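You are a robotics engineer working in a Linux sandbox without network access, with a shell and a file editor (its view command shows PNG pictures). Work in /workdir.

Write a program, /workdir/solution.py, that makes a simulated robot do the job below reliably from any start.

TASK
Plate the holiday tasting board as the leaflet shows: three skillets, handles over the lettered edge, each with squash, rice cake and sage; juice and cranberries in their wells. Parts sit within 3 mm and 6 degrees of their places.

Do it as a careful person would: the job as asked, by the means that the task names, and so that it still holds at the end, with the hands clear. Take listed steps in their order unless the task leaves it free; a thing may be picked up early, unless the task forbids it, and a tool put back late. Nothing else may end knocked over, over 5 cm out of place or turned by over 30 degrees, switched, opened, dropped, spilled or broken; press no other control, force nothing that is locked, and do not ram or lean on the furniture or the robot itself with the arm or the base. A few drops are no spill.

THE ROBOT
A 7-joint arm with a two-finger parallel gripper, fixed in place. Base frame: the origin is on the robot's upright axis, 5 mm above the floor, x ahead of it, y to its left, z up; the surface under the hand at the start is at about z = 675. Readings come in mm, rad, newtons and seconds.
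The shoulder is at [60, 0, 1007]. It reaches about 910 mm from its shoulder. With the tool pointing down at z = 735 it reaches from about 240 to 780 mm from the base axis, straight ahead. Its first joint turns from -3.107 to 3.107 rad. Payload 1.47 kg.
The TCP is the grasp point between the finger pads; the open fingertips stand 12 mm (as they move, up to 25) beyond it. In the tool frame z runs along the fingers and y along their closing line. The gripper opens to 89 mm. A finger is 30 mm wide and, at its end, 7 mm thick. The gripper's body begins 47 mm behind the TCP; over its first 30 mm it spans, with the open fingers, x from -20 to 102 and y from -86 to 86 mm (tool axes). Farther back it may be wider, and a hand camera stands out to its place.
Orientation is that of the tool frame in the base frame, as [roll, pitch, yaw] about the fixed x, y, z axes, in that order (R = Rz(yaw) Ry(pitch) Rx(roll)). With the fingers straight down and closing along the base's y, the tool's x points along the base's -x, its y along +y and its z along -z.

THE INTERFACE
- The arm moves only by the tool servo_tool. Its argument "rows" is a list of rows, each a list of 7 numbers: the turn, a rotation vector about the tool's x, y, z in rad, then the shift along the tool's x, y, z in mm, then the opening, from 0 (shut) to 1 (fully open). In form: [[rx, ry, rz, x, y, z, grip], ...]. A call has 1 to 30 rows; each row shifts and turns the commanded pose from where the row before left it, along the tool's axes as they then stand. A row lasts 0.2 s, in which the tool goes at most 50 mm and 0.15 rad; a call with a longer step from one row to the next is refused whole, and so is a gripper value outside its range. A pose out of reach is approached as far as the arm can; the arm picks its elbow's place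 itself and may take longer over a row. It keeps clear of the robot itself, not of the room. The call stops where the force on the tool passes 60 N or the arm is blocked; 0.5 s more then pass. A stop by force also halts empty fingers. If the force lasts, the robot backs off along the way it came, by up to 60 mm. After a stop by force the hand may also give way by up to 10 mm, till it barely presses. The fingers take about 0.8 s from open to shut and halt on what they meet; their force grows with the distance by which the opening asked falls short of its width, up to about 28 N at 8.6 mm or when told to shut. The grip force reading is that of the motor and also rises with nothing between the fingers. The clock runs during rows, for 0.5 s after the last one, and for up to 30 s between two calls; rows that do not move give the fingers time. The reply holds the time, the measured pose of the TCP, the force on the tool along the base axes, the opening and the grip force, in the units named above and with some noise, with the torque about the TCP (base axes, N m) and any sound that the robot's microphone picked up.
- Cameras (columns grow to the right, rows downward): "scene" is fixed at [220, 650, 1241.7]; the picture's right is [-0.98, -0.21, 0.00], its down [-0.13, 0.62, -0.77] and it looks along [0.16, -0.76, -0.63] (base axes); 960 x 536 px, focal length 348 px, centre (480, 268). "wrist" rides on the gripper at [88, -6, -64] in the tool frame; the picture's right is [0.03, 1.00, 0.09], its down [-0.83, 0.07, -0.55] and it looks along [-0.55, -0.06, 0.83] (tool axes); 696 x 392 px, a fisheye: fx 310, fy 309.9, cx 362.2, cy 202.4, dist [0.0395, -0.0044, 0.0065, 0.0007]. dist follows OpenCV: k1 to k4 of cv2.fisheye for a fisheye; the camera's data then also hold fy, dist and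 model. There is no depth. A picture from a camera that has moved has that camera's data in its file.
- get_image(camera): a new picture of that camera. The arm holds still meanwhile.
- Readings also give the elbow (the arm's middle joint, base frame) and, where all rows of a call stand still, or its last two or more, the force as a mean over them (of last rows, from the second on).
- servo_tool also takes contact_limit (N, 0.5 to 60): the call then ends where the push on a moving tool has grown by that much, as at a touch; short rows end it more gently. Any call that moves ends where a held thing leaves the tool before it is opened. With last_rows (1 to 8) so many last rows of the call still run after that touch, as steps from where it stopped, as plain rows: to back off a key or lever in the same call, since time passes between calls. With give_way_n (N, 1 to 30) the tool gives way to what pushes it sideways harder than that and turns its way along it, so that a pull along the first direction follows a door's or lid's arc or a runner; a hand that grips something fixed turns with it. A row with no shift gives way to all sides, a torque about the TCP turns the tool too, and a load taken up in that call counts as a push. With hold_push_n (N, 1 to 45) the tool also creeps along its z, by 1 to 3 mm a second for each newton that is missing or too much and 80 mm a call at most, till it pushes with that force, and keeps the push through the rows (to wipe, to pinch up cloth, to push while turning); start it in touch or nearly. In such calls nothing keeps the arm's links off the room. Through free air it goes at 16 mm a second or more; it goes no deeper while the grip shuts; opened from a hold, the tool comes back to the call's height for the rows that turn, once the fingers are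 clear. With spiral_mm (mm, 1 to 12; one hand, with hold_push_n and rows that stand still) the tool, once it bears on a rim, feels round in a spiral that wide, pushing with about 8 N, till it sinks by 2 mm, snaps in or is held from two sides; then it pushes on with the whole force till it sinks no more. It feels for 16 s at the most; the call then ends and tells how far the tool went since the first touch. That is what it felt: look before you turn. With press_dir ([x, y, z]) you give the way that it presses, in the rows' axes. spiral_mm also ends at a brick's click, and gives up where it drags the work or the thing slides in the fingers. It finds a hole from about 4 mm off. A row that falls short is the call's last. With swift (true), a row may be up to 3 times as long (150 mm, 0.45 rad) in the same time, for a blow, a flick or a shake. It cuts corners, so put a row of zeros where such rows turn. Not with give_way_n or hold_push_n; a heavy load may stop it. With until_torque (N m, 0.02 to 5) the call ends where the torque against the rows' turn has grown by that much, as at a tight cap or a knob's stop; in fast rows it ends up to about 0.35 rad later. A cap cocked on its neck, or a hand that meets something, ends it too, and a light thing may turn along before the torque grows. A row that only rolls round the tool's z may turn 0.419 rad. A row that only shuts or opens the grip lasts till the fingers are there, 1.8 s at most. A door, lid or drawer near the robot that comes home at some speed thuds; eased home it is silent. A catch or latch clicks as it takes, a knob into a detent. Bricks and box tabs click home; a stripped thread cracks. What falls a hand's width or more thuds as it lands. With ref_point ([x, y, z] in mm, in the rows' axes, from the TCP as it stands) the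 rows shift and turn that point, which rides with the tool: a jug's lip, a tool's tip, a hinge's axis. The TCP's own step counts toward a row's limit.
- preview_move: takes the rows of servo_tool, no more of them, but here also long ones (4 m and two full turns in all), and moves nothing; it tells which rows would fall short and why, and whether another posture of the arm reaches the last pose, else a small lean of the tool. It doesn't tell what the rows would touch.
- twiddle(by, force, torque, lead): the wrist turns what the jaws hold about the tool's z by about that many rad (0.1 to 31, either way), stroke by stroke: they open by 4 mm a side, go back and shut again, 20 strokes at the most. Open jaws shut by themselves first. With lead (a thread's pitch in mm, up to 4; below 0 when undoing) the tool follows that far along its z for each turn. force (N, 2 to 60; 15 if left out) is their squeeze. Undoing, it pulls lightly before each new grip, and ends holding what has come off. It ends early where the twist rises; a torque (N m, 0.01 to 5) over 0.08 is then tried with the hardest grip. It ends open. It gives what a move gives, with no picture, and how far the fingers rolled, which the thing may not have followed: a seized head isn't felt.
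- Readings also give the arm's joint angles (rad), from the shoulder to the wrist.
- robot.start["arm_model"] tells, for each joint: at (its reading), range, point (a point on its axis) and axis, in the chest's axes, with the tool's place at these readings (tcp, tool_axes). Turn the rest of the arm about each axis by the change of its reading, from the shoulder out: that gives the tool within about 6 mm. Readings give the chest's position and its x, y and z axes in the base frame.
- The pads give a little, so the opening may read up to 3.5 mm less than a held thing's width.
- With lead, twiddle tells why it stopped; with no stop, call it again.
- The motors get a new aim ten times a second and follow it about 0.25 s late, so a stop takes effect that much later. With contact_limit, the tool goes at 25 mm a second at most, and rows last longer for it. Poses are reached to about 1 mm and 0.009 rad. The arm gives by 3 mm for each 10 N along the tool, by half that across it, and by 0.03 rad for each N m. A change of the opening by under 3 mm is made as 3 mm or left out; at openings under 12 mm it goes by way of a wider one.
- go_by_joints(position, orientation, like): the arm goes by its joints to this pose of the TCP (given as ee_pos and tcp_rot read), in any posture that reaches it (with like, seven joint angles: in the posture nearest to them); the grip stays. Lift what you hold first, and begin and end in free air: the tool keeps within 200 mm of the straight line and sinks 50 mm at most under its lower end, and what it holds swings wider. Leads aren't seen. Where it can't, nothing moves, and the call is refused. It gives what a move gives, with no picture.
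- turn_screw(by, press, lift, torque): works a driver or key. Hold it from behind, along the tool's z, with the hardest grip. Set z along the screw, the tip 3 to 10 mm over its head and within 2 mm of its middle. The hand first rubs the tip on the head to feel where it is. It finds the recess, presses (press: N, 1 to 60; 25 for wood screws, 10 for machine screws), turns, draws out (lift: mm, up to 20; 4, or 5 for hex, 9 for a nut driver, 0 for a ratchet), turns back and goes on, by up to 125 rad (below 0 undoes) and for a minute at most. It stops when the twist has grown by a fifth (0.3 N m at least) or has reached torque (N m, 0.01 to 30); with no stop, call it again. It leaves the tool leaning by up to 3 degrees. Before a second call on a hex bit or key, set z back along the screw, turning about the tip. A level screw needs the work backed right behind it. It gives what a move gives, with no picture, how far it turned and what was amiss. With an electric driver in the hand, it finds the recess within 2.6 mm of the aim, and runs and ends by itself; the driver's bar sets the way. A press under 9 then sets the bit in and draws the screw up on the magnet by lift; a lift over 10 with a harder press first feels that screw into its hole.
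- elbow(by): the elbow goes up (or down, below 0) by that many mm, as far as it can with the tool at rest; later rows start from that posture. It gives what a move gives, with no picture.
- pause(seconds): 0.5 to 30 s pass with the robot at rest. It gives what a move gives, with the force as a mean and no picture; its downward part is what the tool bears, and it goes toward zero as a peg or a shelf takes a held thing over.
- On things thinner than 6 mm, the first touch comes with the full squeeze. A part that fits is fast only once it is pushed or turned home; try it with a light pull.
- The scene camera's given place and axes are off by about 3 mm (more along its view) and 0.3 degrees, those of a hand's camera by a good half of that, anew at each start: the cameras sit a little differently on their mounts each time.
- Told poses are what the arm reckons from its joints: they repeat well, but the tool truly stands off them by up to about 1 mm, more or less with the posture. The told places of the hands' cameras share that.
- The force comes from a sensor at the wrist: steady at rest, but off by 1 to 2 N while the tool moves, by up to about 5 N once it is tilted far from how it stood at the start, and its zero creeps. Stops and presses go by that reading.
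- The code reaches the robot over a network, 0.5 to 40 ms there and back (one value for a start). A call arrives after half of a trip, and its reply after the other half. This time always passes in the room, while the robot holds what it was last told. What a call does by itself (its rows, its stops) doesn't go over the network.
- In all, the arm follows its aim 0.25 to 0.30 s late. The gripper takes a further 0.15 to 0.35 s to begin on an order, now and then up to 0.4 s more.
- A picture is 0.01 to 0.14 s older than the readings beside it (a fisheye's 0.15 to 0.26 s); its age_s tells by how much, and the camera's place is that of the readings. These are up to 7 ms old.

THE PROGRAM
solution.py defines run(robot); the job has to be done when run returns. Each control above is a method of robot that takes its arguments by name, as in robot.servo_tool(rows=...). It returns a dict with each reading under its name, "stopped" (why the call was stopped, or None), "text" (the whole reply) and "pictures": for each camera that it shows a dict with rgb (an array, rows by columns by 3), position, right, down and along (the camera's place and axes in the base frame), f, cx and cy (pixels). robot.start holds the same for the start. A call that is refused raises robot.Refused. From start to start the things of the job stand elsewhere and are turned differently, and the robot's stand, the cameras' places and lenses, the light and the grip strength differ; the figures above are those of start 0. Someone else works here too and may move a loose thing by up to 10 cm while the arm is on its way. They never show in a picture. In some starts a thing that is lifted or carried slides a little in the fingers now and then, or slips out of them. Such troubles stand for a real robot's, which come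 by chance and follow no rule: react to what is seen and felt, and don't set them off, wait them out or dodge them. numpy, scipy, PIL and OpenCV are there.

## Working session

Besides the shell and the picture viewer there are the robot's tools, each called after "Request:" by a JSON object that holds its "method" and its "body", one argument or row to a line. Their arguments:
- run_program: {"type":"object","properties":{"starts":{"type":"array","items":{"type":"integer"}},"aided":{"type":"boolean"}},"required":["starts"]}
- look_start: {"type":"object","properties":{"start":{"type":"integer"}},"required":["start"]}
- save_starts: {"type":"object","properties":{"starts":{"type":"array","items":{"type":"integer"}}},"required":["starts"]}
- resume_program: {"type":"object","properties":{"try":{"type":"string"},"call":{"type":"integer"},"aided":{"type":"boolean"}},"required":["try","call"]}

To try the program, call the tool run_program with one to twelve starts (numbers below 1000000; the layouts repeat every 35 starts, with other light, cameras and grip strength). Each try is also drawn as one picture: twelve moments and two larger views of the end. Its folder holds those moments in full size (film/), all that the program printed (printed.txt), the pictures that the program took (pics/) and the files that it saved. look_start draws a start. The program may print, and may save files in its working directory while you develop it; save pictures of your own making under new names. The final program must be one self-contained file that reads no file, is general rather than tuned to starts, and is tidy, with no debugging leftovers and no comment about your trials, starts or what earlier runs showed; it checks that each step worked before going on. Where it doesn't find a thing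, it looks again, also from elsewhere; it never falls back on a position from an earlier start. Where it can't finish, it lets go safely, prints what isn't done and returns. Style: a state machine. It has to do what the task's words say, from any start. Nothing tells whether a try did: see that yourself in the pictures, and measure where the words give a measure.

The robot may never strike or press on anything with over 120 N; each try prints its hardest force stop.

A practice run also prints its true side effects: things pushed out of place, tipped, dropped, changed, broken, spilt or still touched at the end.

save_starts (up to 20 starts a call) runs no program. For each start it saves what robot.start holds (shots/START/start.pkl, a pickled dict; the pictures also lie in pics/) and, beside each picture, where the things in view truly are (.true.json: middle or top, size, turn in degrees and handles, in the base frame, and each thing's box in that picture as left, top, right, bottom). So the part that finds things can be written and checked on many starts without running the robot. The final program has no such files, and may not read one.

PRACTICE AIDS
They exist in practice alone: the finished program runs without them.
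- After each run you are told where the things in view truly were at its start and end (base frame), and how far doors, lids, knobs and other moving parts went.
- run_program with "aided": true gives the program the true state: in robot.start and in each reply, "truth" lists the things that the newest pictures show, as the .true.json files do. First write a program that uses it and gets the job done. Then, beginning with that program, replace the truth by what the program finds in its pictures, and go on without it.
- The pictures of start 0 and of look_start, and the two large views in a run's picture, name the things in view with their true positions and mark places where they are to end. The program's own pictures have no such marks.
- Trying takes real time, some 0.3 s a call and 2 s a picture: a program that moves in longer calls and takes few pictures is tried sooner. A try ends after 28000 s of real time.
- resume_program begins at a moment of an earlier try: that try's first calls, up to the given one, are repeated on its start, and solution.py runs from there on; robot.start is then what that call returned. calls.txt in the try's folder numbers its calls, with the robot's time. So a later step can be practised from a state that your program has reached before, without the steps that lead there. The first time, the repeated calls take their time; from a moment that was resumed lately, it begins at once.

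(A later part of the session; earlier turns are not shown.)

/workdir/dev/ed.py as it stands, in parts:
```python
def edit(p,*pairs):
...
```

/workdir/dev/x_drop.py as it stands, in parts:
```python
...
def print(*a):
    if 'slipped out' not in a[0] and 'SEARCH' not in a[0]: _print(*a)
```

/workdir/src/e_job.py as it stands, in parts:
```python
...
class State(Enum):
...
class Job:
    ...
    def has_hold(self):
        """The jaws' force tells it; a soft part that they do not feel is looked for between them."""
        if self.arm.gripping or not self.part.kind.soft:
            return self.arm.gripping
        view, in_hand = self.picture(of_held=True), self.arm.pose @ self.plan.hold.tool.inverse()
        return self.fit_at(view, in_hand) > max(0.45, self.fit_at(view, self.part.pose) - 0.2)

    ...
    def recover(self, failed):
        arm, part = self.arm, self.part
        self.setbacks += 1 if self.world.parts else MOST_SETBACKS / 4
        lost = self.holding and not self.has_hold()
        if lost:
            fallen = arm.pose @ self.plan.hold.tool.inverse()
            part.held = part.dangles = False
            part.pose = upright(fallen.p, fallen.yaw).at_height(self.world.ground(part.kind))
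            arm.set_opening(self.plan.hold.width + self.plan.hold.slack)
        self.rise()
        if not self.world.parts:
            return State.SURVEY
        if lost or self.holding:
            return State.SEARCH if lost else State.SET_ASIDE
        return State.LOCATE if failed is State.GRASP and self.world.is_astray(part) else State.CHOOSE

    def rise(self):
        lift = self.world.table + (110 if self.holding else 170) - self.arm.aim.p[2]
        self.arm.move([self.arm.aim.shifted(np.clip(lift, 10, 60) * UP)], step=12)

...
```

```bash
cd /workdir; cat src/a_core.py src/b_things.py
```

```text
"""Plates the holiday tasting board as its leaflet shows.

The hand's camera finds the table, the board and the parts. A state machine then takes the parts
in the leaflet's order (skillets, squash, rice cakes, sage, then pot and bottles), and for each
one looks, grips, carries, sets down and measures the result. Lengths are in mm, angles in rad.
"""
from dataclasses import dataclass, field
from enum import Enum, auto
from functools import cached_property, lru_cache, partial
from itertools import combinations_with_replacement, product

import cv2
import numpy as np
from scipy import ndimage
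from scipy.optimize import least_squares
from scipy.spatial.transform import Rotation

# ---------------------------------------------------------------------------------- geometry

UP = np.array([0.0, 0.0, 1.0])
DOWNWARD = np.diag([1.0, -1.0, -1.0])
SHOULDER = np.array([60.0, 0.0, 1007.0])


def wrap(angle, period=2 * np.pi):
    return (angle + period / 2) % period - period / 2


def norm(vector):
    return np.linalg.norm(vector, axis=-1)


def heading(angle):
    return np.stack([np.cos(angle), np.sin(angle), np.zeros_like(angle)], axis=-1)


def circle(count):
    return heading(np.linspace(0, 2 * np.pi, count, endpoint=False))


def grid(xs, ys, zs):
    return np.stack(np.meshgrid(xs, ys, zs), axis=-1).reshape(-1, 3).astype(float)


def about(axis, angle):
    return Rotation.from_euler(axis, angle).as_matrix()


def azimuth(point):
    return np.arctan2(point[1] - SHOULDER[1], point[0] - SHOULDER[0])


def span(point):
    """Level distance from the shoulder."""
    return norm((point - SHOULDER)[:2])


def polar(distance, angle, z):
    return SHOULDER * [1, 1, 0] + distance * heading(angle) + z * UP


class Pose:
    """A rigid placement: position p and rotation matrix R."""

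    def __init__(self, p=(0.0, 0.0, 0.0), R=None):
        self.p = np.array(p, float)
        self.R = np.eye(3) if R is None else R

    def __matmul__(self, other):
        if isinstance(other, Pose):
            return Pose(self.p + self.R @ other.p, self.R @ other.R)
        return self.p + np.asarray(other) @ self.R.T

    def inverse(self):
        return Pose(-self.p @ self.R, self.R.T)

    def shifted(self, step):
        return Pose(self.p + step, self.R)

    def at_height(self, z):
        return Pose([self.p[0], self.p[1], z], self.R)

    @property
    def yaw(self):
        return np.arctan2(self.R[1, 0], self.R[0, 0])

    @property
    def tilt(self):
        """Angle between the z axis and straight up."""
        return np.arccos(np.clip(self.R[2, 2], -1, 1))


def apart(a, b):
    """Level distance between two poses."""
    return norm((a.p - b.p)[:2])


def upright(point, yaw=0.0):
    cos, sin = np.cos(yaw), np.sin(yaw)
    return Pose(point, np.array([[cos, -sin, 0.0], [sin, cos, 0.0], [0.0, 0.0, 1.0]]))


def spin(yaw):
    return upright(0 * UP, yaw)


def tool_pose(point, yaw, pitch=0.0, roll=0.0):
    """Fingers down, camera on the side of yaw; pitch swings the fingers to that side."""
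    return Pose(point, DOWNWARD @ about("ZYX", [-yaw, pitch, roll]))


def tool_angles(pose):
    """Yaw (counted from the arm's own direction, as the last joint does), pitch and roll."""
    yaw, pitch, roll = Rotation.from_matrix(DOWNWARD @ pose.R).as_euler("ZYX")
    return np.array([wrap(-yaw - azimuth(pose.p)), pitch, roll])


# --------------------------------------------------------------------------------------- arm

UPPER_ARM, FOREARM, WRIST_OFFSET, TOOL_LENGTH = 297.7, 351.2, 76.0, 247.0
FULL_OPENING = 89.0
WRIST_REACH = 640.0
FARTHEST = 900.0  # nothing farther from the shoulder can be taken


class Setback(Exception):
    """A step did not work out."""


def tip_length(opening):
    """How far the fingertips stand beyond the TCP: they swing on links of 55 mm."""
    return np.sqrt(55.0 ** 2 - ((opening - 18.3) / 2) ** 2) - 29.7


def wrist_centre(pose):
    """The wrist's centre, from the shoulder, with the wrist's offset turned outward."""
    axis = pose.R[:, 2]
    flange = pose.p - TOOL_LENGTH * axis - SHOULDER
    across = flange - (flange @ axis) * axis
    return flange - WRIST_OFFSET * across / max(norm(across), 1.0)


def spare_reach(pose):
    return WRIST_REACH - norm(wrist_centre(pose))


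def elbow_up_joints(pose):
    """Rough joint angles that reach the pose with the elbow straight up."""
    wrist = wrist_centre(pose)
    d = np.clip(norm(wrist), 140.0, WRIST_REACH)
    lift = np.arccos((UPPER_ARM ** 2 + d ** 2 - FOREARM ** 2) / (2 * UPPER_ARM * d))
    bend = np.arccos((d ** 2 - UPPER_ARM ** 2 - FOREARM ** 2) / (2 * UPPER_ARM * FOREARM))
    shoulder = np.arctan2(norm(wrist[:2]), wrist[2]) - lift - 0.177
    elbow = bend + 0.4
    base = np.arctan2(wrist[1], wrist[0])
    lean = np.arcsin(pose.R[:, 2] @ heading(base))
    return [base, shoulder, 0.0, elbow, 0.0, np.pi - shoulder - elbow - lean, wrap(base - pose.yaw)]


class Arm:
    """Moves the tool through poses of the base frame and keeps the latest readings."""

    def __init__(self, robot):
        self.robot = robot
        self.read(robot.start)
        self.aim = self.pose
        self.asked_opening = FULL_OPENING

    def read(self, reply):
        self.pose = Pose(reply["ee_pos"], about("xyz", reply["tcp_rot"]))
        self.opening = reply["opening"]
        self.squeeze = reply["finger_force"]
        self.joints = reply["joint angles"]
        self.stopped = reply["stopped"]

    def rows(self, poses):
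        grip = min(1.0, max(0.0, self.asked_opening / FULL_OPENING))
        steps = [a.inverse() @ b for a, b in zip([self.aim] + poses, poses)]
        return [[float(v) for v in (*Rotation.from_matrix(s.R).as_rotvec(), *s.p, grip)]
                for s in steps]

    def divide(self, waypoints, step):
        poses = []
        for a, b in zip([self.aim] + waypoints, waypoints):
            turn = Rotation.from_matrix(a.R.T @ b.R).as_rotvec()
            count = max(1, int(np.ceil(max(norm(b.p - a.p) / step, norm(turn) / 0.148))))
            poses += [Pose(a.p + t * (b.p - a.p), a.R @ Rotation.from_rotvec(t * turn).as_matrix())
                      for t in np.arange(1, count + 1) / count]
        return poses

    def move(self, waypoints, step=48.0, settle=0, touch=None):
        """Goes through the waypoints by rows of at most step; False if it was stopped."""
        poses = self.divide(waypoints, step)
        poses += poses[-1:] * settle
        guard = {} if touch is None else {"contact_limit": touch}
        for first in range(0, len(poses), 30):
            batch = poses[first:first + 30]
            self.read(self.robot.servo_tool(rows=self.rows(batch), **guard))
            miss = batch[-1].inverse() @ self.pose
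            if self.stopped or norm(miss.p) > 5 or Rotation.from_matrix(miss.R).magnitude() > 0.04:
                self.aim = self.aim_after_stop([self.aim] + batch)
                return False
            self.aim = batch[-1]
        if settle:
            self.ease_aim()
        return True

    def aim_after_stop(self, poses):
        """A stop leaves the commanded pose on the rows' line, level with the tool."""
        a, b = poses[0], poses[-1]
        way = b.p - a.p
        if np.abs(a.R - b.R).max() > 0.02 or norm(way) < 0.5:
            return self.pose
        point = a.p + way * ((self.pose.p - a.p) @ way) / (way @ way)
        return Pose(point, b.R) if norm(point - self.pose.p) < 2 else self.pose

    def ease_aim(self):
        """Keeps the record of the commanded pose from drifting away from the measured one."""
        miss = self.aim.inverse() @ self.pose
        self.aim = self.aim @ Pose(0.25 * miss.p, (Rotation.from_matrix(miss.R) ** 0.25).as_matrix())

    def can_reach(self, waypoints):
        kept = np.unique(np.linspace(0, len(waypoints) - 1, 30).round().astype(int))
        try:
            reply = self.robot.preview_move(rows=self.rows([waypoints[i] for i in kept]))
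        except self.robot.Refused:
            return False
        return "row" not in str(reply.get("would fall short", ""))

    def set_opening(self, opening):
        self.asked_opening = min(opening, FULL_OPENING)
        self.read(self.robot.servo_tool(rows=[[0.0] * 6 + self.rows([self.aim])[0][6:]]))
        if self.stopped:
            self.aim = self.pose

    def grip(self, asked):
        """Closes to this opening, and on in small steps till the jaws bear on something."""
        for _ in range(6):
            self.set_opening(asked)
            self.await_jaws()
            if self.squeeze > 1.3:
                return
            asked -= 0.7 - self.squeeze / 2.7
            self.set_opening(self.opening + 3.5)

    def await_jaws(self):
        for _ in range(4):
            opening, squeeze = self.opening, self.squeeze
            self.read(self.robot.pause(seconds=0.5))
            if abs(self.opening - opening) < 0.9 and abs(self.squeeze - squeeze) < 1.5:
                return

    @property
    def gripping(self):
        return self.squeeze > 0.45 and self.opening > 2 and "left the tool" not in (self.stopped or "")

    def raise_elbow(self, pose):
        """Goes by the joints to the pose, in the posture that leaves the joints most room."""
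        angles = Rotation.from_matrix(pose.R).as_euler("xyz")
        try:
            self.read(self.robot.go_by_joints(position=pose.p.tolist(), orientation=angles.tolist(),
                                              like=[float(q) for q in elbow_up_joints(pose)]))
        except self.robot.Refused:
            return False
        self.aim = self.pose if self.stopped else pose
        return not self.stopped

    @property
    def twisted(self):
        return abs(self.joints[2]) > 1.3 or abs(self.joints[4]) > 2.0


# ------------------------------------------------------------------------------------ things
# Proportions for a board of 320 x 180 x 22. The real width and height factors are measured.
# A part's frame stands in the middle of its foot; a skillet's handle lies along -y, as does the
# board's lettered edge; the sage's long leaves lie along x.

BOARD_HALF = (160.0, 90.0)
BOARD_THICKNESS = 22.0
TRAY_FLOOR, TRAY_RIM = 3.3, 11.2
LEAFLET_DEPTH, LEAFLET_HEIGHT = 0.34, 0.58  # shares of its width
POT_WINDOW = 19.3  # radius of the clear middle of the lid

# half-widths at distances from the middle; the leaf's are shares of its length
SKILLET_HANDLE = [(45, 7.3), (55, 6.1), (77.8, 8.25), (82, 7.1), (85, 4.1), (86, 0)]
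SAGE_LEAF = [(0.38, 0.25), (0.55, 0.283), (0.68, 0.265), (0.8, 0.21), (0.92, 0.11), (1.0, 0)]
SAGE_LEAF_LENGTHS, SAGE_LEAF_HEIGHT = [24.0, 21.3], 4.5

# x, y and radius of the board's wells
SKILLET_WELLS = [(-102.0, -28.0, 34.7), (0.0, -28.0, 34.7), (102.0, -28.0, 34.7)]
BOTTLE_WELLS = [(0.0, 55.7, 17.6), (-61.3, 55.7, 17.6), (-122.6, 55.7, 17.6)]
POT_WELLS = [(97.5, 53.8, 24.3)]
WELLS = SKILLET_WELLS + BOTTLE_WELLS + POT_WELLS


@dataclass(frozen=True, eq=False)
class Kind:
    name: str
    profile: tuple       # (radius, height) of the outline, from the foot up
    wells: list          # where the parts of this kind belong
    seat: float          # height of the foot over the board's top when it is in place
    period: float = 0.0  # the turn after which it looks the same again; 0 if round
    food: bool = False   # comes on the tray
    soft: bool = False   # gives in the jaws, which then feel next to nothing
    pinch: float = 13.0  # how far under its width the jaws are asked to close
    tolerance: float = 2.0  # seen farther than this from its place, it is set down anew
    standing: "Kind" = None  # for a thing that lies on its side: what it is once it stands

    @property
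    def radius(self):
        return max(r for r, _ in self.profile)

    @property
    def height(self):
        return self.profile[-1][1]


SKILLET = Kind("skillet", ((33.3, 0), (33.6, 8), (42.0, 21), (41.6, 22)), SKILLET_WELLS, -8.0,
               period=2 * np.pi, tolerance=2.3)
SQUASH = Kind("squash", ((22.5, 0), (24.3, 3), (24.3, 13), (22.5, 16)), SKILLET_WELLS, -4.0,
              food=True, pinch=1.1)
RICE = Kind("rice cake", ((19.0, 0), (20.0, 2), (20.0, 18), (19.0, 20)), SKILLET_WELLS, 12.0,
            food=True, soft=True, pinch=1.7)
SAGE = Kind("sage", ((24.0, 0), (24.0, 6), (7.5, 8), (7.5, 20)), SKILLET_WELLS, 31.5,
            period=np.pi, food=True, pinch=0.8)
POT = Kind("cranberry pot", ((20.5, 0), (24.0, 29), (25.5, 30), (25.5, 35)), POT_WELLS, -6.3,
           pinch=0.55)
BOTTLE = Kind("juice bottle", ((15.5, 0), (16.7, 2), (16.7, 55), (14.5, 63), (8.7, 73), (9.2, 74),
                               (9.2, 86)), BOTTLE_WELLS, -8.0, tolerance=2.8)
KINDS = [SKILLET, SQUASH, RICE, SAGE, POT, BOTTLE]
STACK = [SKILLET, SQUASH, RICE, SAGE]


def on_its_side(kind):
    """The frame then stands on the ground under the thing's middle, with x toward its top."""
    return Kind(f"fallen {kind.name}", ((kind.height / 2, 0), (kind.height / 2, 2 * kind.radius)), [], 0.0,
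                period=2 * np.pi, food=kind.food, pinch=kind.pinch, standing=kind)


FALLEN = {kind: on_its_side(kind) for kind in (RICE, BOTTLE)}


@dataclass(eq=False)
class Part:
    kind: Kind
    pose: Pose
    well: int = None      # which of its kind's wells it has been set down at
    placed: bool = False  # and was seen to sit right
    held: bool = False
    lost: bool = False    # its pose is only where to begin looking
    dangles: bool = False  # a skillet that has swung down in the fingers
    missed_at: Pose = None  # where it was not seen under the fingers
    tries: int = 0
    failed_grasps: list = field(default_factory=list)


class World:
    """What is known of the table and the things on it."""

    def __init__(self):
        self.table = None    # height of its top
        self.board = None    # pose of the middle of its top
        self.leaflet = None  # pose of the middle of its lower edge, x to the rear
        self.leaflet_width = 0.0
        self.wide = 1.0
        self.tall = 1.0
        self.parts = []
        self.handles_slip = False  # a skillet has swung down when held by its handle
        self.well_shifts = {}  # how far each well is seen off the board's pose, from close by
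        self.tray_spots = []   # points known to lie on the tray's floor
        self.table_spots = []  # and on the table's top

    @property
    def scale(self):
        return np.array([self.wide, self.wide, self.tall])

    def of_kind(self, kind):
        return [part for part in self.parts if part.kind is kind]

    def place(self, kind, well):
        x, y, _ = kind.wells[well]
        place = self.board @ Pose(self.scale * [x, y, kind.seat])
        return place.shifted(self.well_shifts.get(kind.wells[well], 0.0))

    def centres(self, kind, well):
        """What a part is centred on: its place on the board, and each part that lies under it."""
        below = [self.at_well(k, well) for k in STACK[:STACK.index(kind)]] if kind.food else []
        return [self.place(kind, well)] + [part.pose for part in below if part is not None]

    def goal(self, kind, well):
        """The place, shifted halfway to the parts under it."""
        place, *below = self.centres(kind, well)
        middle = np.mean([pose.p for pose in below or [place]], axis=0)
        return place.shifted((middle - place.p) * [0.5, 0.5, 0])

    def error(self, part):
        """How far, and by what angle, a part is off its place."""
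        centres, period = self.centres(part.kind, part.well), part.kind.period
        return (max(apart(part.pose, centre) for centre in centres),
                abs(wrap(part.pose.yaw - self.board.yaw, period)) if period else 0.0)

    def ground(self, kind):
        """The height at which parts of this kind stand to begin with."""
        return self.table + kind.food * TRAY_FLOOR * self.tall

    def supports(self, kind, point):
        """The heights at which a part of this kind can stand level at this point."""
        if not self.over_board(point):
            return {self.table, self.ground(kind)}
        for well in range(len(kind.wells)):
            if apart(self.place(kind, well), Pose(point)) < (20 if kind.food else 4):
                top = next((k for k in STACK if not self.at_well(k, well)), kind) if kind.food else kind
                return {self.place(top, well).p[2]}
        return {self.board.p[2]}

    def stood_up(self, fallen):
        """Where the frame of a fallen thing goes, in the frame that it has once it stands."""
        return Pose([fallen.height / 2 * self.wide, 0, fallen.radius * self.tall], about("y", -np.pi / 2))

    def at_well(self, kind, well):
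        return next((part for part in self.of_kind(kind) if part.well == well), None)

    def is_filled(self, kind, well):
        return any(part.placed and part.well == well for part in self.of_kind(kind))

    def over_board(self, point, margin=0.0):
        return all(np.abs((self.board.inverse() @ point)[:2]) < self.wide * np.array(BOARD_HALF) + margin)

    def is_astray(self, part):
        """Whether a part has come to lie aslant, on its side, or on the board but not at a well."""
        return part.well is None and not part.lost and bool(
            part.kind.standing or part.pose.tilt > 0.01 or self.over_board(part.pose.p, part.kind.radius / 2))

    def middle(self, kind, pose):
        return pose @ (self.scale * [0, -22 if kind is SKILLET else 0, kind.height / 2])

    def move_board(self, pose, well_shifts):
        """Takes in a new sight of the board; what has been set down on it goes along."""
        offsets = {part: self.place(part.kind, part.well).inverse() @ part.pose
                   for part in self.parts if part.well is not None}
        self.board, self.well_shifts = pose, well_shifts
        for part, offset in offsets.items():
            part.pose = self.place(part.kind, part.well) @ offset

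    def obstacles(self, without=None):
        """Upright blocks with rounded corners: x, y, yaw, half sizes, rounding, top."""
        blocks = [(0, 0, 0, 5000, 5000, 0, self.table)]

        def add(pose, x, y, half_x, half_y, rounding, top):
            at = pose @ (self.scale * [x, y, top])
            blocks.append((at[0], at[1], pose.yaw, half_x * self.wide, half_y * self.wide,
                           rounding * self.wide, at[2]))

        if self.board is not None:
            add(self.board, 0, 0, *BOARD_HALF, 0, 0)
        if self.leaflet is not None:
            depth, height = self.leaflet_width * np.array([LEAFLET_DEPTH, LEAFLET_HEIGHT])
            for t in np.arange(12) / 12:
                at = self.leaflet @ [(1.15 + t) * depth / 2, 0, (t + 1 / 12) * height]
                blocks.append((at[0], at[1], self.leaflet.yaw, (1.15 - t) * depth / 2,
                               self.leaflet_width / 2 + 8, 3, at[2]))
        for part in self.parts:
            if part is without or part.lost:
                continue
            if part.kind is SKILLET:
                add(part.pose, 0, -60, 0, 18, 8.5, 22)
            if part.kind.standing:
                add(part.pose, 0, 0, part.kind.radius * self.tall / self.wide, part.kind.height / 2, 0,
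                    part.kind.height * self.wide / self.tall)
            elif part.kind is SKILLET and without is not None and without.kind.food:
                for turn in np.arange(16) * np.pi / 8:
                    add(part.pose @ spin(turn), 40.3, 0, 0, 7, 1.7, 22)
            else:
                for radius, z in part.kind.profile[1:]:
                    add(part.pose, 0, 0, 0, 0, radius, z)
        return Obstacles(np.array(blocks, float))


class Obstacles:
    def __init__(self, blocks):
        self.blocks = blocks

    def gaps(self, points):
        """Level distance from each point to each block near them, and its height over the block."""
        middle = points[:, :2].mean(axis=0)
        extent = norm(points[:, :2] - middle).max() + 40
        b = self.blocks
        b = b[norm(b[:, :2] - middle) < extent + norm(b[:, 3:5]) + b[:, 5]]
        dx, dy = points[:, :1] - b[:, 0], points[:, 1:2] - b[:, 1]
        cos, sin = np.cos(b[:, 2]), np.sin(b[:, 2])
        u = np.maximum(np.abs(cos * dx + sin * dy) - b[:, 3], 0)
        v = np.maximum(np.abs(cos * dy - sin * dx) - b[:, 4], 0)
        return np.hypot(u, v) - b[:, 5], points[:, 2:] - b[:, 6]

    def clearance(self, points):
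        aside, above = self.gaps(points)
        return np.where(aside > 0, np.maximum(aside, above), above).min()

    def lift_needed(self, points, margin_aside, margin_above):
        aside, above = self.gaps(points)
        return (margin_above - above)[aside < margin_aside].max()


def part_shapes(world, kind):
    """The convex pieces of a part, each as a set of points."""
    if kind.standing:
        return [world.stood_up(kind).inverse() @ part_points(world, kind.standing)]
    ring = circle(16)
    shapes = [np.vstack([ring * radius + z * UP for radius, z in kind.profile] + [ring * kind.radius / 2])]
    if kind is SKILLET:
        shapes.append(grid([-8, 8], np.linspace(-86, -42, 5), [13, 21]))
    return [shape * world.scale for shape in shapes]


def part_points(world, kind):
    return np.vstack(part_shapes(world, kind))
```

```bash
cd /workdir; for s in 119 126 129 140 141 142; do echo == $s; grep -A3 "^GRASP.*rice" runs/044_start$s/log.txt | grep -E "grip|stop" | cut -c1-200; done; sed -n 298,316p runs/044_start129/calls.txt | cut -c1-300; cat dev/logwrap.py
```

```text
== 119
    grip 36.63 36.00 2.00
    stop 268 stopped in row 1: the held thing left the tool; the commanded pose is  [430.  333.6 697.3] [-0.2  0.1 -0.1]
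    grip 36.63 36.40 0.70
    grip 36.63 36.40 2.90
== 126
    stop 250 stopped in row 1: the held thing left the tool; the commanded pose is  [480.1 248.2 732.9] [-0.2 -0.1  0.5]
    grip 38.34 38.40 0.90
    grip 38.34 38.40 1.60
    grip 38.34 38.40 1.20
== 129
    grip 42.69 43.20 1.00
    stop 284 stopped in row 1: the held thing left the tool; the commanded pose is  [487.4 219.1 867.3] [0.2 0.5 0. ]
    grip 42.69 38.40 10.80
    stop 310 stopped in row 1: the held thing left the tool; the commanded pose is  [607.  230.8 873.7] [ 0.1  0.2 -0.4]
    grip 42.39 42.80 0.90
    stop 353 stopped in row 1: the held thing left the tool; the commanded pose is  [320.9 -18.6 904.6] [0.4 0.2 0.1]
    grip 42.39 43.20 2.30
    grip 42.39 42.40 1.70
== 140
    grip 37.57 37.20 8.60
    stop 253 stopped in row 1: the held thing left the tool; the commanded pose is  [444.5 293.4 718.6] [ 0.7  0.3 -0.8]
    stop 271 stopped in row 1: the held thing left the tool; the commanded pose is  [501.3 307.  712.1] [ 0.2  0.2 -0.4]
    grip 37.57 37.90 0.80
    grip 37.27 37.60 1.50
== 141
    grip 40.53 40.30 1.50
    grip 40.53 39.60 1.90
    grip 40.53 41.30 1.10
== 142
    grip 41.06 41.50 0.90
    grip 41.06 41.10 1.10
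    grip 41.06 41.10 1.30
298 415.4 s get_image
299 415.5 s preview_move
300 418.6 s servo_tool
301 418.7 s get_image
302 420.4 s servo_tool
303 420.4 s preview_move
304 422.3 s servo_tool
305 422.4 s get_image
306 424.5 s servo_tool
307 425.8 s servo_tool
308 426.8 s pause
309 427.8 s pause
310 428.5 s servo_tool
311 428.5 s get_image
312 428.5 s get_image
313 430.1 s servo_tool
314 433.7 s servo_tool
315 435.0 s servo_tool
316 439.2 s servo_tool


# ---- dev logging
import pickle, traceback, time
np.set_printoptions(precision=1,suppress=True,linewidth=200)
NAMES={SKILLET:'skillet',SQUASH:'squash',RICE:'rice',SAGE:'sage',BOTTLE:'bottle',POT:'pot',FALLEN[BOTTLE]:'bottle',FALLEN[RICE]:'rice'}
SHOTS=[]; LOG=[]
def log(*a): LOG.append(' '.join(('%.2f'%x if isinstance(x,(float,np.floating)) else str(x)) for x in a))
def spy(name,show):
    f=globals()[name]
    def g(*a,**k):
        r=f(*a,**k); log('   ',name,*show(r,*a)); return r
    globals()[name]=g
spy('find_table',lambda r,*a:[r]); spy('find_board',lambda r,*a:[r[0],r[1].p,np.degrees(r[1].yaw),r[2]*320])
spy('calibrate',lambda r,*a:[len(a[0]),r[0].p,np.degrees(r[0].yaw),r[1]*320,r[2].p,Rotation.from_matrix(r[2].R).as_rotvec()*1e3,r[3]])
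spy('measure_tall',lambda r,*a:[r and r*86]); spy('find_leaflet',lambda r,*a:[r[0].p,np.degrees(r[0].yaw),r[1]])
spy('find_stray',lambda r,*a:[r and (r[0].name,r[1].p,round(np.degrees(r[1].yaw)))]); spy('measure_held_skillet',lambda r,*a:[r and np.degrees((a[3]@r.inverse()).tilt),r and (a[3]@r.inverse()).p]); spy('find_moved_board',lambda r,*a:[r and r.p,r and np.degrees(r.yaw)])
_fo=fit_outline
def fit_outline(*a,**k):
    global LASTFIT; LASTFIT=_fo(*a,**k); return LASTFIT
spy('measure_board',lambda r,*a:[r and r@a[1].board.inverse()@a[2]-a[2],LASTFIT[1]])
_mp=measure_part
def measure_part(v,k,s,p,*a,**kw):
    r=_mp(v,k,s,p,*a,**kw)
    if SHOTS and SHOTS[-1]['tag']=='grasp' and not SHOTS[-1]['hold']: log('    there',r[1],r[0].p-p.p)
    return r
class Counted:
    def __init__(s,robot): s.r=robot; s.n=0; s.start=robot.start; s.Refused=robot.Refused; s.truth=robot.start.get('truth'); s.last=None
    def __getattr__(s,name):
        f=getattr(s.r,name)
        def g(**k):
            s.n+=1; o=f(**k); s.last=o
            if o.get('truth'): s.truth=o['truth']
            if name=='go_by_joints': log('    go_by_joints',np.array(o['joint angles']))
            if name=='preview_move' and 'row' in str(o.get('would fall short','')): log('    preview',o['text'][:200].replace('\n',' '))
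            if o.get('stopped'): log('    stop',s.n,o['stopped'][:70],np.array(o['ee_pos']),np.array(o['ft_force']))
            return o
        return g
class DevJob(Job):
    def true(s,kind,pose):
        L=[t for t in s.robot.truth or [] if NAMES[kind] in t['name']]
        if not L: return ['-']
        def tp(t):
            P=upright([*t['centre'][:2],t['foot_top_z'][0]+(0.8 if kind is SAGE else 0)],np.radians(t['yaw']))
            return P@Pose([0,21.8*s.world.wide,0]) if kind is SKILLET else P
        t=min(L,key=lambda t:norm(tp(t).p-pose.p)); q=tp(t)
        return [q.p-pose.p,round(np.degrees(wrap(q.yaw-pose.yaw,kind.period))) if kind.period else '','tilt',t['tilt']]
    def picture(s,**k):
        v=Job.picture(s,**k); w=s.world; P=lambda q:None if q is None else (q.p,q.R)
        SHOTS.append(dict(tag=s.tag,call=s.robot.n,pic=s.robot.last['pictures']['wrist'],truth=s.robot.truth,p=s.arm.pose.p,R=s.arm.pose.R,opening=s.arm.opening,kind=s.part and s.part.kind.name,
            part=s.part and w.parts.index(s.part),mount=P(s.mount),hold=s.holding and P(s.plan.hold.tool),
            world=dict(table=w.table,board=P(w.board),leaflet=P(w.leaflet),leaflet_width=w.leaflet_width,wide=w.wide,tall=w.tall,parts=[(q.kind.name,P(q.pose),q.well,q.placed,q.held) for q in w.parts])))
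        return v
def wrap_state(name):
    def g(s):
        s.tag=name; log(name.upper(),'call',s.robot.n,'shot',len(SHOTS),s.part.kind.name if s.part and name!='choose' else '')
        try: r=getattr(Job,name)(s)
        except Exception as e: log('  !!',repr(e)[:200]); raise
        p=s.part; a=s.arm
        if name=='take_stock':
            for q in s.world.parts: log('   ',q.kind.name,q.pose.p,*s.true(q.kind,q.pose))
        if name=='look' and r is State.GRASP: log('    seen',p.pose.p,'true',*s.true(p.kind,p.pose),'r',round(span(s.plan.pick.p)),'cost',s.plan.cost,tool_angles(s.plan.pick),tool_angles(s.plan.put),s.plan.well)
        if name=='locate':
            L=[t for t in s.robot.truth or [] if NAMES[p.kind] in t['name']]
            if L:
                m=p.pose@(s.world.scale*[0,-21.8 if p.kind is SKILLET else 0,p.kind.height/2]); t=min(L,key=lambda t:norm(t['centre']-m)); log('    LOCATED',p.kind.name,p.pose.p,'tilt',round(np.degrees(p.pose.tilt)),'true',t['centre']-m,t['tilt'],'board',s.world.over_board(p.pose.p))
        if name=='grasp': log('    width',s.plan.hold.width,a.opening,'ask',a.asked_opening,'N',a.squeeze)
        if name=='carry': log('    inhand',*s.true(p.kind,a.pose@s.plan.hold.tool.inverse()),a.opening,a.squeeze)
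        if name=='check' and p.well is not None: e=s.world.error(p); log('    RESULT',p.kind.name,p.placed,e[0],np.degrees(e[1]),p.pose.p-s.world.place(p.kind,p.well).p,'true',*s.true(p.kind,s.world.place(p.kind,p.well)))
        if name=='inspect':
            for q in s.world.parts:
                if q.well is not None: e=s.world.error(q); log('    FINAL',q.kind.name,q.placed,e[0],np.degrees(e[1]),'true',*s.true(q.kind,s.world.place(q.kind,q.well)))
        return r
    setattr(DevJob,name,g)
for st in State:
    if st is not State.DONE: wrap_state(st.name.lower())
def _fh(s,spot,m):
    h=Job.feel_height(s,spot,m); log('    felt',h and h-spot[2]); return h
DevJob.feel_height=_fh
def _fa(s,v,q):
    r=Job.fit_at(s,v,q)
    if s.holding: log('    fit_at',r,s.arm.squeeze)
    return r
DevJob.fit_at=_fa
def _lower(s,put):
    h=Job.lower(s,put); log('    lower',s.arm.pose.p-put.p,s.arm.squeeze); return h
DevJob.lower=_lower
_so=Arm.set_opening
def _so2(s,o):
    _so(s,o)
    if s.squeeze>0.3: log('    grip',o,s.opening,s.squeeze)
Arm.set_opening=_so2
def run(robot):
    t=time.process_time(); job=DevJob(Counted(robot))
    try: job.run()
    except Exception: print(traceback.format_exc()[-900:])
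    finally:
        log('cpu',time.process_time()-t); open('log.txt','w').write('\n'.join(LOG)+'\n'); pickle.dump(SHOTS,open('shots.pkl','wb'))
```

```bash
cd /workdir/dev; python3 rep.py 044 2>&1 | cut -c1-220 | tail -60; cat ../runs/044_start129/printed.txt | tail -20 | cut -c1-250
```

```text
044_start119 board [ 0.2 -0.3] | skil 1.2 0.6 0.3 | squa 0.7/1.1 0.6/0.1 0.6/0.4 | rice 0.7/0.0 0.6/0.0 0.6/0.0 | sage 0.3/1.0 0.4/1.0 1.3/1.4 | juic 0.5 0.6 0.3
   maxN {'squash': 4.3, 'rice': 2.9, 'sage': 4.8, 'cranberry': 2.5} redo [] lowers 19 grasps 16 boardFalse 0 felt ['-0.00', '-0.00', '-0.10'] sag 0.5 cpu 36.16
044_start126 board [-1.   0.1] | skil 1.7 1.4 0.7 | squa 2.7/1.3 0.9/1.3 1.2/1.3 | rice 1.6/1.4 0.6/1.4 0.6/1.4 | sage 1.8/1.0 1.1/1.0 0.9/1.4 | juic 0.6 1.2 1.7
   maxN {'squash': 3.5, 'rice': 1.6, 'sage': 4.7, 'cranberry': 1.8} redo [] lowers 16 grasps 16 boardFalse 0 felt ['-0.05', '0.15', '0.25'] sag 0.72 cpu 36.42
044_start129 board [ 1.9 -1.7] | skil 2.1 1.9 1.2 | squa 0.7/1.4 2.7/0.9 2.4/1.4 | rice 1.6/1.0 1.9/1.0 1.1/1.4 | sage 2.1/1.0 1.9/0.0 1.7/1.0 | juic 0.2 1.2 0.8
   maxN {'squash': 2.6, 'rice': 10.8, 'sage': 3.0, 'cranberry': 0.9} redo ['R:rice 2.15', 'R:rice 2.93', 'R:sage 2.12', 'R:sage 2.15'] lowers 21 grasps 22 boardFalse 0 felt ['-0.17', '0.03', '0.03'] sag 5.71 cpu 38.71
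044_start140 board [-0.8  0.1] | skil 0.9 0.8 1.5 | squa 1.2/0.6 1.6/0.8 1.2/0.6 | rice 0.3/1.0 0.3/1.4 1.2/0.0 | sage 1.2/1.0 1.1/1.0 1.0/1.0 | juic 0.8 0.4 0.9
   maxN {'squash': 2.8, 'rice': 8.6, 'sage': 4.7, 'cranberry': 1.9} redo ['R:sage 2.18'] lowers 18 grasps 18 boardFalse 0 felt ['-0.24', '0.06', '-0.04'] sag 18.16 cpu 37.12
044_start141 board [ 1.7 -1.2] | skil 1.8 3° 0.2 0.1 | squa 1.1/2.2 0.8/0.7 0.9/0.8 | rice 0.9/1.4 0.2/1.0 0.9/0.0 | sage 0.1/1.0 0.9/1.0 1.8/1.0 | juic 1.8 1.0 0.6
   maxN {'squash': 3.3, 'rice': 1.9, 'sage': 2.7, 'cranberry': 1.1} redo ['R:squash 2.30'] lowers 22 grasps 17 boardFalse 0 felt ['0.94', '1.14', '0.24'] sag 0.72 cpu 33.90
044_start142 board [ 0.7 -0.4] | skil 0.2 1.6 1.0 | squa 1.3/1.5 1.2/0.5 0.5/0.5 | rice 0.7/1.4 0.9/1.0 0.5/0.0 | sage 0.7/0.0 0.9/0.0 0.5/0.0 | juic 0.3 0.9 0.9
   maxN {'squash': 2.9, 'rice': 1.3, 'sage': 2.7, 'cranberry': 1.5} redo [] lowers 17 grasps 18 boardFalse 1 felt ['-0.03', '0.37', '-0.03'] sag 4.16 cpu 32.57
GRASP: the rice cake did not get there: stopped in row 1: the held thing left the tool; the commanded pose is now the measured one
GRASP: the cranberry pot is not under the fingers
The board is plated.
```

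```bash
cd /workdir; cat dev/rep.py; grep -E "RESULT|FINAL|measure_board|calibrate|felt|lower" runs/044_start129/log.txt | cut -c1-200
```

```text
"""rep.py run... : true final errors (from the truth logged in an aided dev run) and a digest of the log"""
from lib import *
import re,os
for pat in sys.argv[1:]:
  for d in sorted(glob.glob(f'/workdir/runs/{pat}*')):
    run=os.path.basename(d); S=load(run); L=open(d+'/log.txt').read().split('\n')
    T=S[-1]['truth']; out=[]
    if T:
        b=[t for t in T if 'board' in t['name']][0]; W,_=state(S[-1]); wide=b['size'][0]/320
        B=upright([*b['centre'][:2],0],W.board.yaw); out.append('board %s'%(B.p-W.board.p)[:2].round(1)); P={}
        for k in KINDS:
            ps=[truepose(k,t,wide) for t in T if NAMES[k] in t['name']]; e=[]
            for w,(x,y,_) in enumerate(k.wells):
                if not ps: continue
                g=B@Pose([x*wide,y*wide,0]); q=P[k,w]=min(ps,key=lambda q:apart(q,g))
                e.append('%.1f'%apart(q,g)+('/%.1f'%apart(q,P[STACK[STACK.index(k)-1],w]) if k.food else '')+(' %d°'%abs(np.degrees(wrap(q.yaw-g.yaw,k.period))) if k.period and abs(wrap(q.yaw-g.yaw,k.period))>0.035 else ''))
            if e: out.append(k.name[:4]+' '+' '.join(e))
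    print(run,' | '.join(out))
    kind='';mx={};redo=[];low=0
    for l in L:
        w=l.split()
        if l.startswith('GRASP'): kind=w[5]
        if w[:1]==['grip'] and kind not in('skillet','juice'): mx[kind]=max(mx.get(kind,0),float(w[3]))
        if w[:1] in(['RESULT'],['FINAL']) and 'False' in l: redo.append(w[0][0]+':'+w[1]+' '+w[w.index('False')+1])
    print('   maxN',mx,'redo',redo,'lowers',sum(l.startswith('    lower') for l in L),'grasps',sum(l.startswith('GRASP') for l in L),'boardFalse',sum('measure_board None' in l for l in L),'felt',[l.split()[1] for l in L if l.startswith('    felt')][1:],'sag',max([float(l.split()[1]) for l in L if 'measure_held' in l and 'None' not in l] or [0]),L[-2])
    calibrate 8 [426.2 -74.9 854.1] 167.67 359.60 [ 0.1  1.3 -1.7] [-3.3  6.1 -1.6] 0.40
    felt -0.20
    calibrate 8 [426.2 -74.9 853.9] 167.68 359.59 [ 0.2  1.2 -1.5] [-3.4  6.1 -1.6] 0.40
    measure_board [-0.2 -0.8  0. ] 0.79
    lower [ 0.4  0.1 -0.3] 21.50
    felt -0.17
    measure_board [-0.9  0.2  0. ] 0.94
    RESULT skillet True 1.34 0.23 [1.1 0.8 0. ] true [ 1.5 -0.4  0.2] 0 tilt 0
    measure_board [-0.1 -0.7  0. ] 0.81
    lower [ 0.4  0.4 -0.2] 21.80
    felt 0.03
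    measure_board [-1.1  0.5  0. ] 0.79
    RESULT skillet True 1.55 0.42 [ 1.   1.2 -0. ] true [ 1.6 -0.1  0.2] 0 tilt 0
    measure_board [-1.2 -0.2  0. ] 0.67
    lower [-0.2  0.1 -0.7] 21.50
    felt 0.03
    measure_board [-2.   0.3  0. ] 0.76
    measure_board [-0.1  0.3  0. ] 0.83
    measure_board [-0.7  0.2  0. ] 0.83
    measure_board [-0.  -0.5  0. ] 0.86
    measure_board [-1.4  0.7  0. ] 0.77
    RESULT skillet True 1.94 0.63 [1.9 0.2 0. ] true [ 1.3 -0.5  0.2] 0 tilt 0
    measure_board [-0.  -1.1  0. ] 0.60
    lower [-0.4  0.1 -0.2] 3.10
    measure_board [ 0.1 -0.4  0. ] 0.92
    RESULT squash True 1.16 0.00 [-0.   0.5  0. ] true [ 0.6 -0.7  0.6]  tilt 0
    measure_board [ 1.5 -1.2  0. ] 0.62
    lower [ 0.  -0.5  0.5] 2.50
    measure_board [-0. -1.  0.] 0.96
    RESULT squash True 1.84 0.00 [1.2 1.4 0. ] true [1.7 1.4 0.6]  tilt 0
    measure_board [-0.9 -1.3  0. ] 0.61
    lower [ 0.  -0.4 -0.4] 1.50
    measure_board [-0.3 -0.1  0. ] 0.80
    RESULT squash True 1.66 0.00 [1.5 0.8 0. ] true [ 2.2 -0.3  0.6]  tilt 0
    measure_board [ 0.2 -1.2  0. ] 0.74
    lower [ 0.3 -0.4 -0.8] 0.80
    measure_board [ 0.1 -1.3  0. ] 0.81
    RESULT rice cake True 1.30 0.00 [-0.1  1.3  0. ] true [0.5 0.9 0.5]  tilt 0
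    measure_board [ 0.6 -1.1  0. ] 0.89
    lower [ 0.1  0.2 -0.5] 0.40
    measure_board [ 0.1 -0.5  0. ] 0.89
    RESULT rice cake True 1.59 0.00 [1.1 1.1 0. ] true [1.6 0.4 0.5]  tilt 0
    lower [-0.6 -0.2  0.2] 0.60
    measure_board [ 0.4 -0.   0. ] 0.87
    lower [-0.3 -0.3 -0.1] 1.20
    measure_board [-1.1  0.1  0. ] 0.78
    RESULT rice cake False 2.15 0.00 [-0.2  0.1  0. ] true [ 1.5 -0.3  0.5]  tilt 0
    measure_board [ 0.5 -0.2  0. ] 0.76
    lower [ 0.2 -0.4  0.2] 0.70
    measure_board [0.7 0.1 0. ] 0.84
    RESULT rice cake False 2.93 0.00 [-1.  -0.2  0. ] true [-0.3 -1.3  0.5]  tilt 0
    measure_board [0.5 0.  0. ] 0.72
    lower [-0.1 -0.4  0.1] 1.40
    measure_board [0.8 0.1 0. ] 0.93
    RESULT rice cake True 1.55 0.00 [0.4 0.4 0. ] true [ 0.3 -0.3  0.5]  tilt 0
    measure_board [ 0.4 -1.4  0. ] 0.84
    lower [-0.4 -0.2  0.9] 1.60
    measure_board [ 0.5 -1.5  0. ] 0.93
    RESULT sage False 2.12 0.45 [-1.   0.5  0. ] true [0.3 0.2 1.2] 0 tilt 0
    measure_board [ 0.3 -1.2  0. ] 0.71
    lower [-0.   0.2 -0.1] 2.40
    measure_board [ 0.4 -1.6  0. ] 0.94
    RESULT sage True 1.37 0.30 [0.2 1.3 0. ] true [1.2 1.5 1.2] 0 tilt 0
    measure_board [ 0.8 -1.   0. ] 0.77
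    lower [ 0.1 -0.5  0.8] 3.40
    measure_board [ 0.7 -0.9  0. ] 0.97
    RESULT sage True 1.35 0.86 [0.1 0.6 0. ] true [1.3 0.7 1.2] 0 tilt 0
    measure_board [ 1.  -0.2  0. ] 0.72
    lower [0.  0.1 0.7] 2.80
    measure_board [ 1.2 -0.3  0. ] 0.88
    RESULT sage False 2.15 0.01 [-0.   1.1  0. ] true [ 0.9 -0.1  1.2] 0 tilt 0
    measure_board [ 1.2 -0.1  0. ] 0.76
    lower [0.1 0.4 0.1] 2.00
    measure_board [ 0.8 -0.4  0. ] 0.89
    RESULT sage True 1.60 0.93 [0.5 0.9 0. ] true [0.9 0.  1.2] 0 tilt 0
    measure_board [ 0.4 -0.   0. ] 0.70
    lower [ 0.1 -0.2 -2.2] 1.00
    measure_board [0.1 0.3 0. ] 0.88
    RESULT cranberry pot True 0.89 0.00 [ 0.9 -0.3  0. ] true -
    measure_board [ 0.4 -0.3  0. ] 0.84
    lower [0.2 0.1 1.5] 22.10
    measure_board [ 0.1 -0.2  0. ] 0.99
    RESULT juice bottle True 0.32 0.00 [ 0.2 -0.3  0. ] true [ 0.4 -1.   0.2]  tilt 0
    measure_board [ 0.4 -0.7  0. ] 0.82
    lower [ 0.5 -0.3  0.4] 21.40
    measure_board [ 0.1 -0.4  0. ] 0.96
    RESULT juice bottle True 0.58 0.00 [-0.1  0.6  0. ] true [ 1.1 -0.4  0.2]  tilt 0
    measure_board [ 0. -0.  0.] 0.73
    lower [ 0.3 -0.1 -0.3] 21.90
    measure_board [ 0.4 -0.9  0. ] 1.00
    RESULT juice bottle True 1.00 0.00 [-0.5  0.9  0. ] true [ 0.6 -0.6  0.2]  tilt 0
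    measure_board [-0.1  0.6  0. ] 0.79
    measure_board [-1.7  0.1  0. ] 0.84
    measure_board [-0.7 -0.5  0. ] 0.70
    measure_board [ 1.1 -0.9  0. ] 1.00
    measure_board [-0.  -0.2  0. ] 1.00
    measure_board [0.2 0.3 0. ] 0.79
    measure_board [0.3 0.  0. ] 0.92
    measure_board [0.  0.1 0. ] 1.00
    measure_board [0.  0.1 0. ] 0.93
    measure_board [ 1.3 -1.1  0. ] 1.00
    measure_board [ 0.7 -0.2  0. ] 0.83
    measure_board [-2.   0.6  0. ] 0.87
    measure_board [-0.5 -0.3  0. ] 0.70
    measure_board [ 1.8 -0.6  0. ] 1.00
    FINAL squash True 0.96 0.00 true [ 2.2 -1.3  0.6]  tilt 0
    FINAL squash True 2.20 0.00 true [3.2 0.5 0.6]  tilt 0
    FINAL squash True 1.62 0.00 true [3.3 0.3 0.6]  tilt 0
    FINAL skillet True 1.83 0.06 true [ 3.1 -0.5  0.2] 0 tilt 0
    FINAL skillet True 1.21 0.14 true [ 3.1 -0.2  0.2] 0 tilt 0
    FINAL skillet True 1.86 0.77 true [ 2.2 -0.7  0.2] 0 tilt 0
    FINAL cranberry pot True 1.99 0.00 true -
    FINAL juice bottle True 1.48 0.00 true [ 2.1 -1.6  0.2]  tilt 0
    FINAL rice cake True 1.52 0.00 true [ 2.3 -0.7  0.5]  tilt 0
    FINAL juice bottle True 1.57 0.00 true [ 2.8 -1.   0.2]  tilt 0
    FINAL rice cake True 1.47 0.00 true [ 2.2 -0.3  0.5]  tilt 0
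    FINAL sage True 1.70 0.17 true [ 3.2 -0.3  1.2] 0 tilt 0
    FINAL rice cake True 2.16 0.00 true [ 3.2 -0.5  0.5]  tilt 0
    FINAL sage True 1.18 0.81 true [ 3.2 -0.5  1.2] 0 tilt 0
    FINAL sage True 2.08 0.76 true [ 3.3 -0.7  1.2] 0 tilt 0
    FINAL juice bottle True 0.95 0.00 true [ 1.5 -1.2  0.2]  tilt 0
```

```bash
cd /workdir; ls dev; cat build.sh; cat runs/043_start119/printed.txt | cut -c1-400 | head -40; ls runs/043_start119; cat runs/043_start119/solution.py 2>/dev/null | tail -40
```

```text
aided_job.py
base.py
cam.py
colours.py
crops.py
ed.py
errs.py
exp_rice.py
exp_skillet.py
geom1.py
geom2.py
lib.py
logwrap.py
mksweeps.py
plantest.py
rep.py
sag.py
sheet.py
show.py
slides.py
t1.py
t10.py
t11.py
t12.py
t13.py
t14.py
t15.py
t16.py
t2.py
t20.py
t21.py
t22.py
t23.py
t3.py
t30.py
t31.py
t32.py
t33.py
t34.py
t35.py
t36.py
t37.py
t4.py
t5.py
t6.py
t7.py
t8.py
t9.py
t9b.py
x_drop.py
#!/bin/bash
cd /workdir
if [ "$1" = dev ]; then cat src/*.py dev/logwrap.py $2 > solution.py; else cat src/*.py > solution.py; fi
python -c "import solution" && wc -l solution.py; rm -rf __pycache__
37.4 2.0s 36.8-37.2/1/1.0; 1.1s 37.6-37.6/1/0.7; 1.2s 38.0-38.0/1/1.0; 1.2s 38.0-38.0/1/0.7; 1.1s 37.2-37.6/1/0.8; 1.1s 37.6-37.6/1/1.1; 0.9s 38.0-38.0/1/0.8; 1.1s 37.2-37.2/1/0.6; 0.7
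36.8 0.9s 36.8-36.8/2/0.6; 1.1s 36.8-36.8/1/0.7; 0.9s 35.6-35.6/3/1.9; 1.1s 36.8-36.8/1/1.1; 1.1s 36.8-37.2/1/0.6; 1.9s 36.4-36.8/1/0.9; 1.0s 37.2-37.2/1/1.0; 1.2s 37.6-37.6/1/0.8; 0.8
36.2 1.8s 36.4-36.4/1/1.0; 1.1s 34.4-36.0/14/0.7; 1.1s 36.4-36.4/1/1.0; 1.1s 36.8-36.8/1/0.7; 1.1s 36.0-36.0/2/0.9; 1.1s 36.4-36.4/1/0.9; 1.2s 36.8-36.8/1/0.9; 1.3s 36.8-37.2/1/0.8; 0.7
35.5 1.4s 34.8-34.8/2/2.0; 1.9s 36.0-36.0/1/0.9; 1.9s 35.6-35.6/1/1.0; 2.0s 35.6-35.6/1/0.9; 2.0s 35.6-35.6/1/0.9; 1.1s 36.0-36.0/1/0.8; 0.9s 33.2-35.6/16/0.8; 1.2s 35.6-35.6/1/0.2; 0.8
calls.txt
film
film.png
printed.txt
solution.py
import time
def run(robot):
    for ask in (37.4,36.8,36.2,35.5):
        out=[]; row=[[0,0,0,0,0,0,ask/89]]
        for k in range(8):
            t=robot.servo_tool(rows=[[0,0,0,0,0,0,(48.8 if k%2 else 42.0)/89]])["time"]
            R=[robot.servo_tool(rows=row) for i in range(4)]
            out.append("%.1fs %.1f-%.1f/%.0f/%.1f;"%(R[0]["time"]-t,min(r["opening"] for r in R),max(r["opening"] for r in R),max(r["finger_force"] for r in R),sum(r["finger_force"] for r in R[1:])/3))
        print(ask,*out,"%.1f"%(R[2]["time"]-R[1]["time"]),flush=True)
```

```bash
cd /workdir; cat > solution.py <<'EOF'
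def run(robot):
    for ask in (36.6,36.6,36.3):
        out=[]; row=[[0,0,0,0,0,0,ask/89]]
        for k in range(30):
            t=robot.servo_tool(rows=[[0,0,0,0,0,0,48.8/89]])["time"]
            R=[robot.servo_tool(rows=row)]+[robot.pause(seconds=0.5) for i in range(2)]
            if R[0]["time"]-t>1.6 or max(r["finger_force"] for r in R)>4:
                out.append("%.1fs %.1f/%.0f;"%(R[0]["time"]-t,min(r["opening"] for r in R),max(r["finger_force"] for r in R)))
        print(ask,len(out),*out,flush=True)
EOF
```

```text
(no output)
```

Request:
{"method": "resume_program", "body": {
  "try": "040_start119",
  "call": 279,
  "aided": true
}}

```text
start 119: the program ran to its end; ended at 794 s after 360 calls; force stops 0; side effects: tb cake1 is still touched; picture: runs/045_start119/film.png
truly, at the start (base frame, mm): tasting board middle [449.0, 6.0, 670.0], turned -82.0 degrees; mini skillet middle [434.0, -257.0, 670.0], turned 83.0 degrees; small juice bottle middle [485.0, -448.0, 700.0], turned -101.0 degrees; squash slice middle [373.0, 270.0, 671.0], turned 70.0 degrees; rice cake middle [362.0, 347.0, 673.0], turned -95.0 degrees; sage tip middle [370.0, 404.0, 673.0], turned -48.0 degrees; mini skillet middle [580.0, -291.0, 670.0], turned -6.0 degrees; small juice bottle middle [456.0, -359.0, 700.0], turned 135.0 degrees; squash slice middle [461.0, 272.0, 671.0], turned 173.0 degrees; rice cake middle [429.0, 333.0, 673.0], turned 20.0 degrees; sage tip middle [445.0, 407.0, 673.0], turned -40.0 degrees; mini skillet middle [845.0, -252.0, 670.0], turned -65.0 degrees; small juice bottle middle [728.0, -187.0, 700.0], turned 10.0 degrees; squash slice middle [539.0, 256.0, 671.0], turned 33.0 degrees; rice cake middle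 [504.0, 320.0, 673.0], turned 170.0 degrees; sage tip middle [521.0, 409.0, 673.0], turned -32.0 degrees
truly, at the end (base frame, mm): tasting board middle [449.0, 6.0, 670.0], turned -82.0 degrees; mini skillet middle [401.0, 0.0, 683.0], turned -82.0 degrees; small juice bottle middle [485.0, -448.0, 700.0], turned -101.0 degrees; squash slice middle [409.0, 100.0, 684.0], turned 63.0 degrees; rice cake middle [408.0, 100.0, 701.0], turned -102.0 degrees; sage tip middle [370.0, 404.0, 673.0], turned -48.0 degrees; mini skillet middle [388.0, 97.0, 683.0], turned -82.0 degrees; small juice bottle middle [456.0, -359.0, 700.0], turned 135.0 degrees; squash slice middle [422.0, 2.0, 684.0], turned -179.0 degrees; rice cake middle [431.0, 335.0, 673.0], turned 19.0 degrees; sage tip middle [445.0, 407.0, 673.0], turned -40.0 degrees; mini skillet middle [414.0, -98.0, 683.0], turned -83.0 degrees; small juice bottle middle [728.0, -187.0, 700.0], turned 10.0 degrees; squash slice middle [436.0, -95.0, 684.0], turned 25.0 degrees; rice cake middle [504.0, 320.0, 673.0], turned 170.0 degrees; sage tip middle [521.0, 409.0, 673.0], turned -32.0 degrees
36.6 3 1.9s 36.8/1; 1.8s 36.4/1; 2.0s 36.4/1;
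36.6 0
36.3 1 1.9s 36.0/1;
```

```bash
cd /workdir/dev; python3 - <<'EOF'
from ed import edit
edit('src/a_core.py',('''    @property
    def gripping(self):
        return self.squeeze > 0.45 and self.opening > 2 and "left the tool" not in (self.stopped or "")
''','''    @property
    def reports_loss(self):
        return "left the tool" in (self.stopped or "")

    @property
    def gripping(self):
        return self.squeeze > 0.45 and self.opening > 2 and not self.reports_loss
'''))
edit('src/e_job.py',('''        lost = self.holding and not self.has_hold()
        if lost:
''','''        lost = self.holding and not self.has_hold()
        if self.holding and not lost and arm.reports_loss:
            self.rise()
            return State.CARRY
        if lost:
'''))
EOF
cd ..; ./build.sh; cp -r src /tmp/src_046; sed -n 312,332p src/e_job.py
```

```text
1984 solution.py
        last = polar(np.clip(span(part.pose.p), 300, 700), angle, world.table)
        views = [self.look_at(last + side * heading(angle + np.pi / 2), 320, angle) for side in (-70, 70)]
        found = find_stray(views, world, part, part.pose, 280, 7)
        if found is None:
            self.sweep_views = {}
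            found = find_stray(self.sweep(azimuth(world.board.p), 85), world, part, world.board, 760, 11)
        if found is None:
            part.tries += 3
            return State.CHOOSE
        part.kind, part.pose = found
        part.lost = False
        return State.LOCATE

    def locate(self):
        """Measures a part that has been found again from three sides, for its height and slant."""
        world, part = self.world, self.part
        angle, middle = azimuth(part.pose.p), world.middle(part.kind, part.pose)
        views = [self.look_at(middle + 85 * heading(angle + turn), 220, angle) for turn in (-1.6, 0, 1.6)]
        part.kind, pose = find_stray(views, world, part, part.pose, 110, 3) or (part.kind, part.pose)
        part.pose = measure_stray(views, world, part.kind, pose)
        return State.CHOOSE
```

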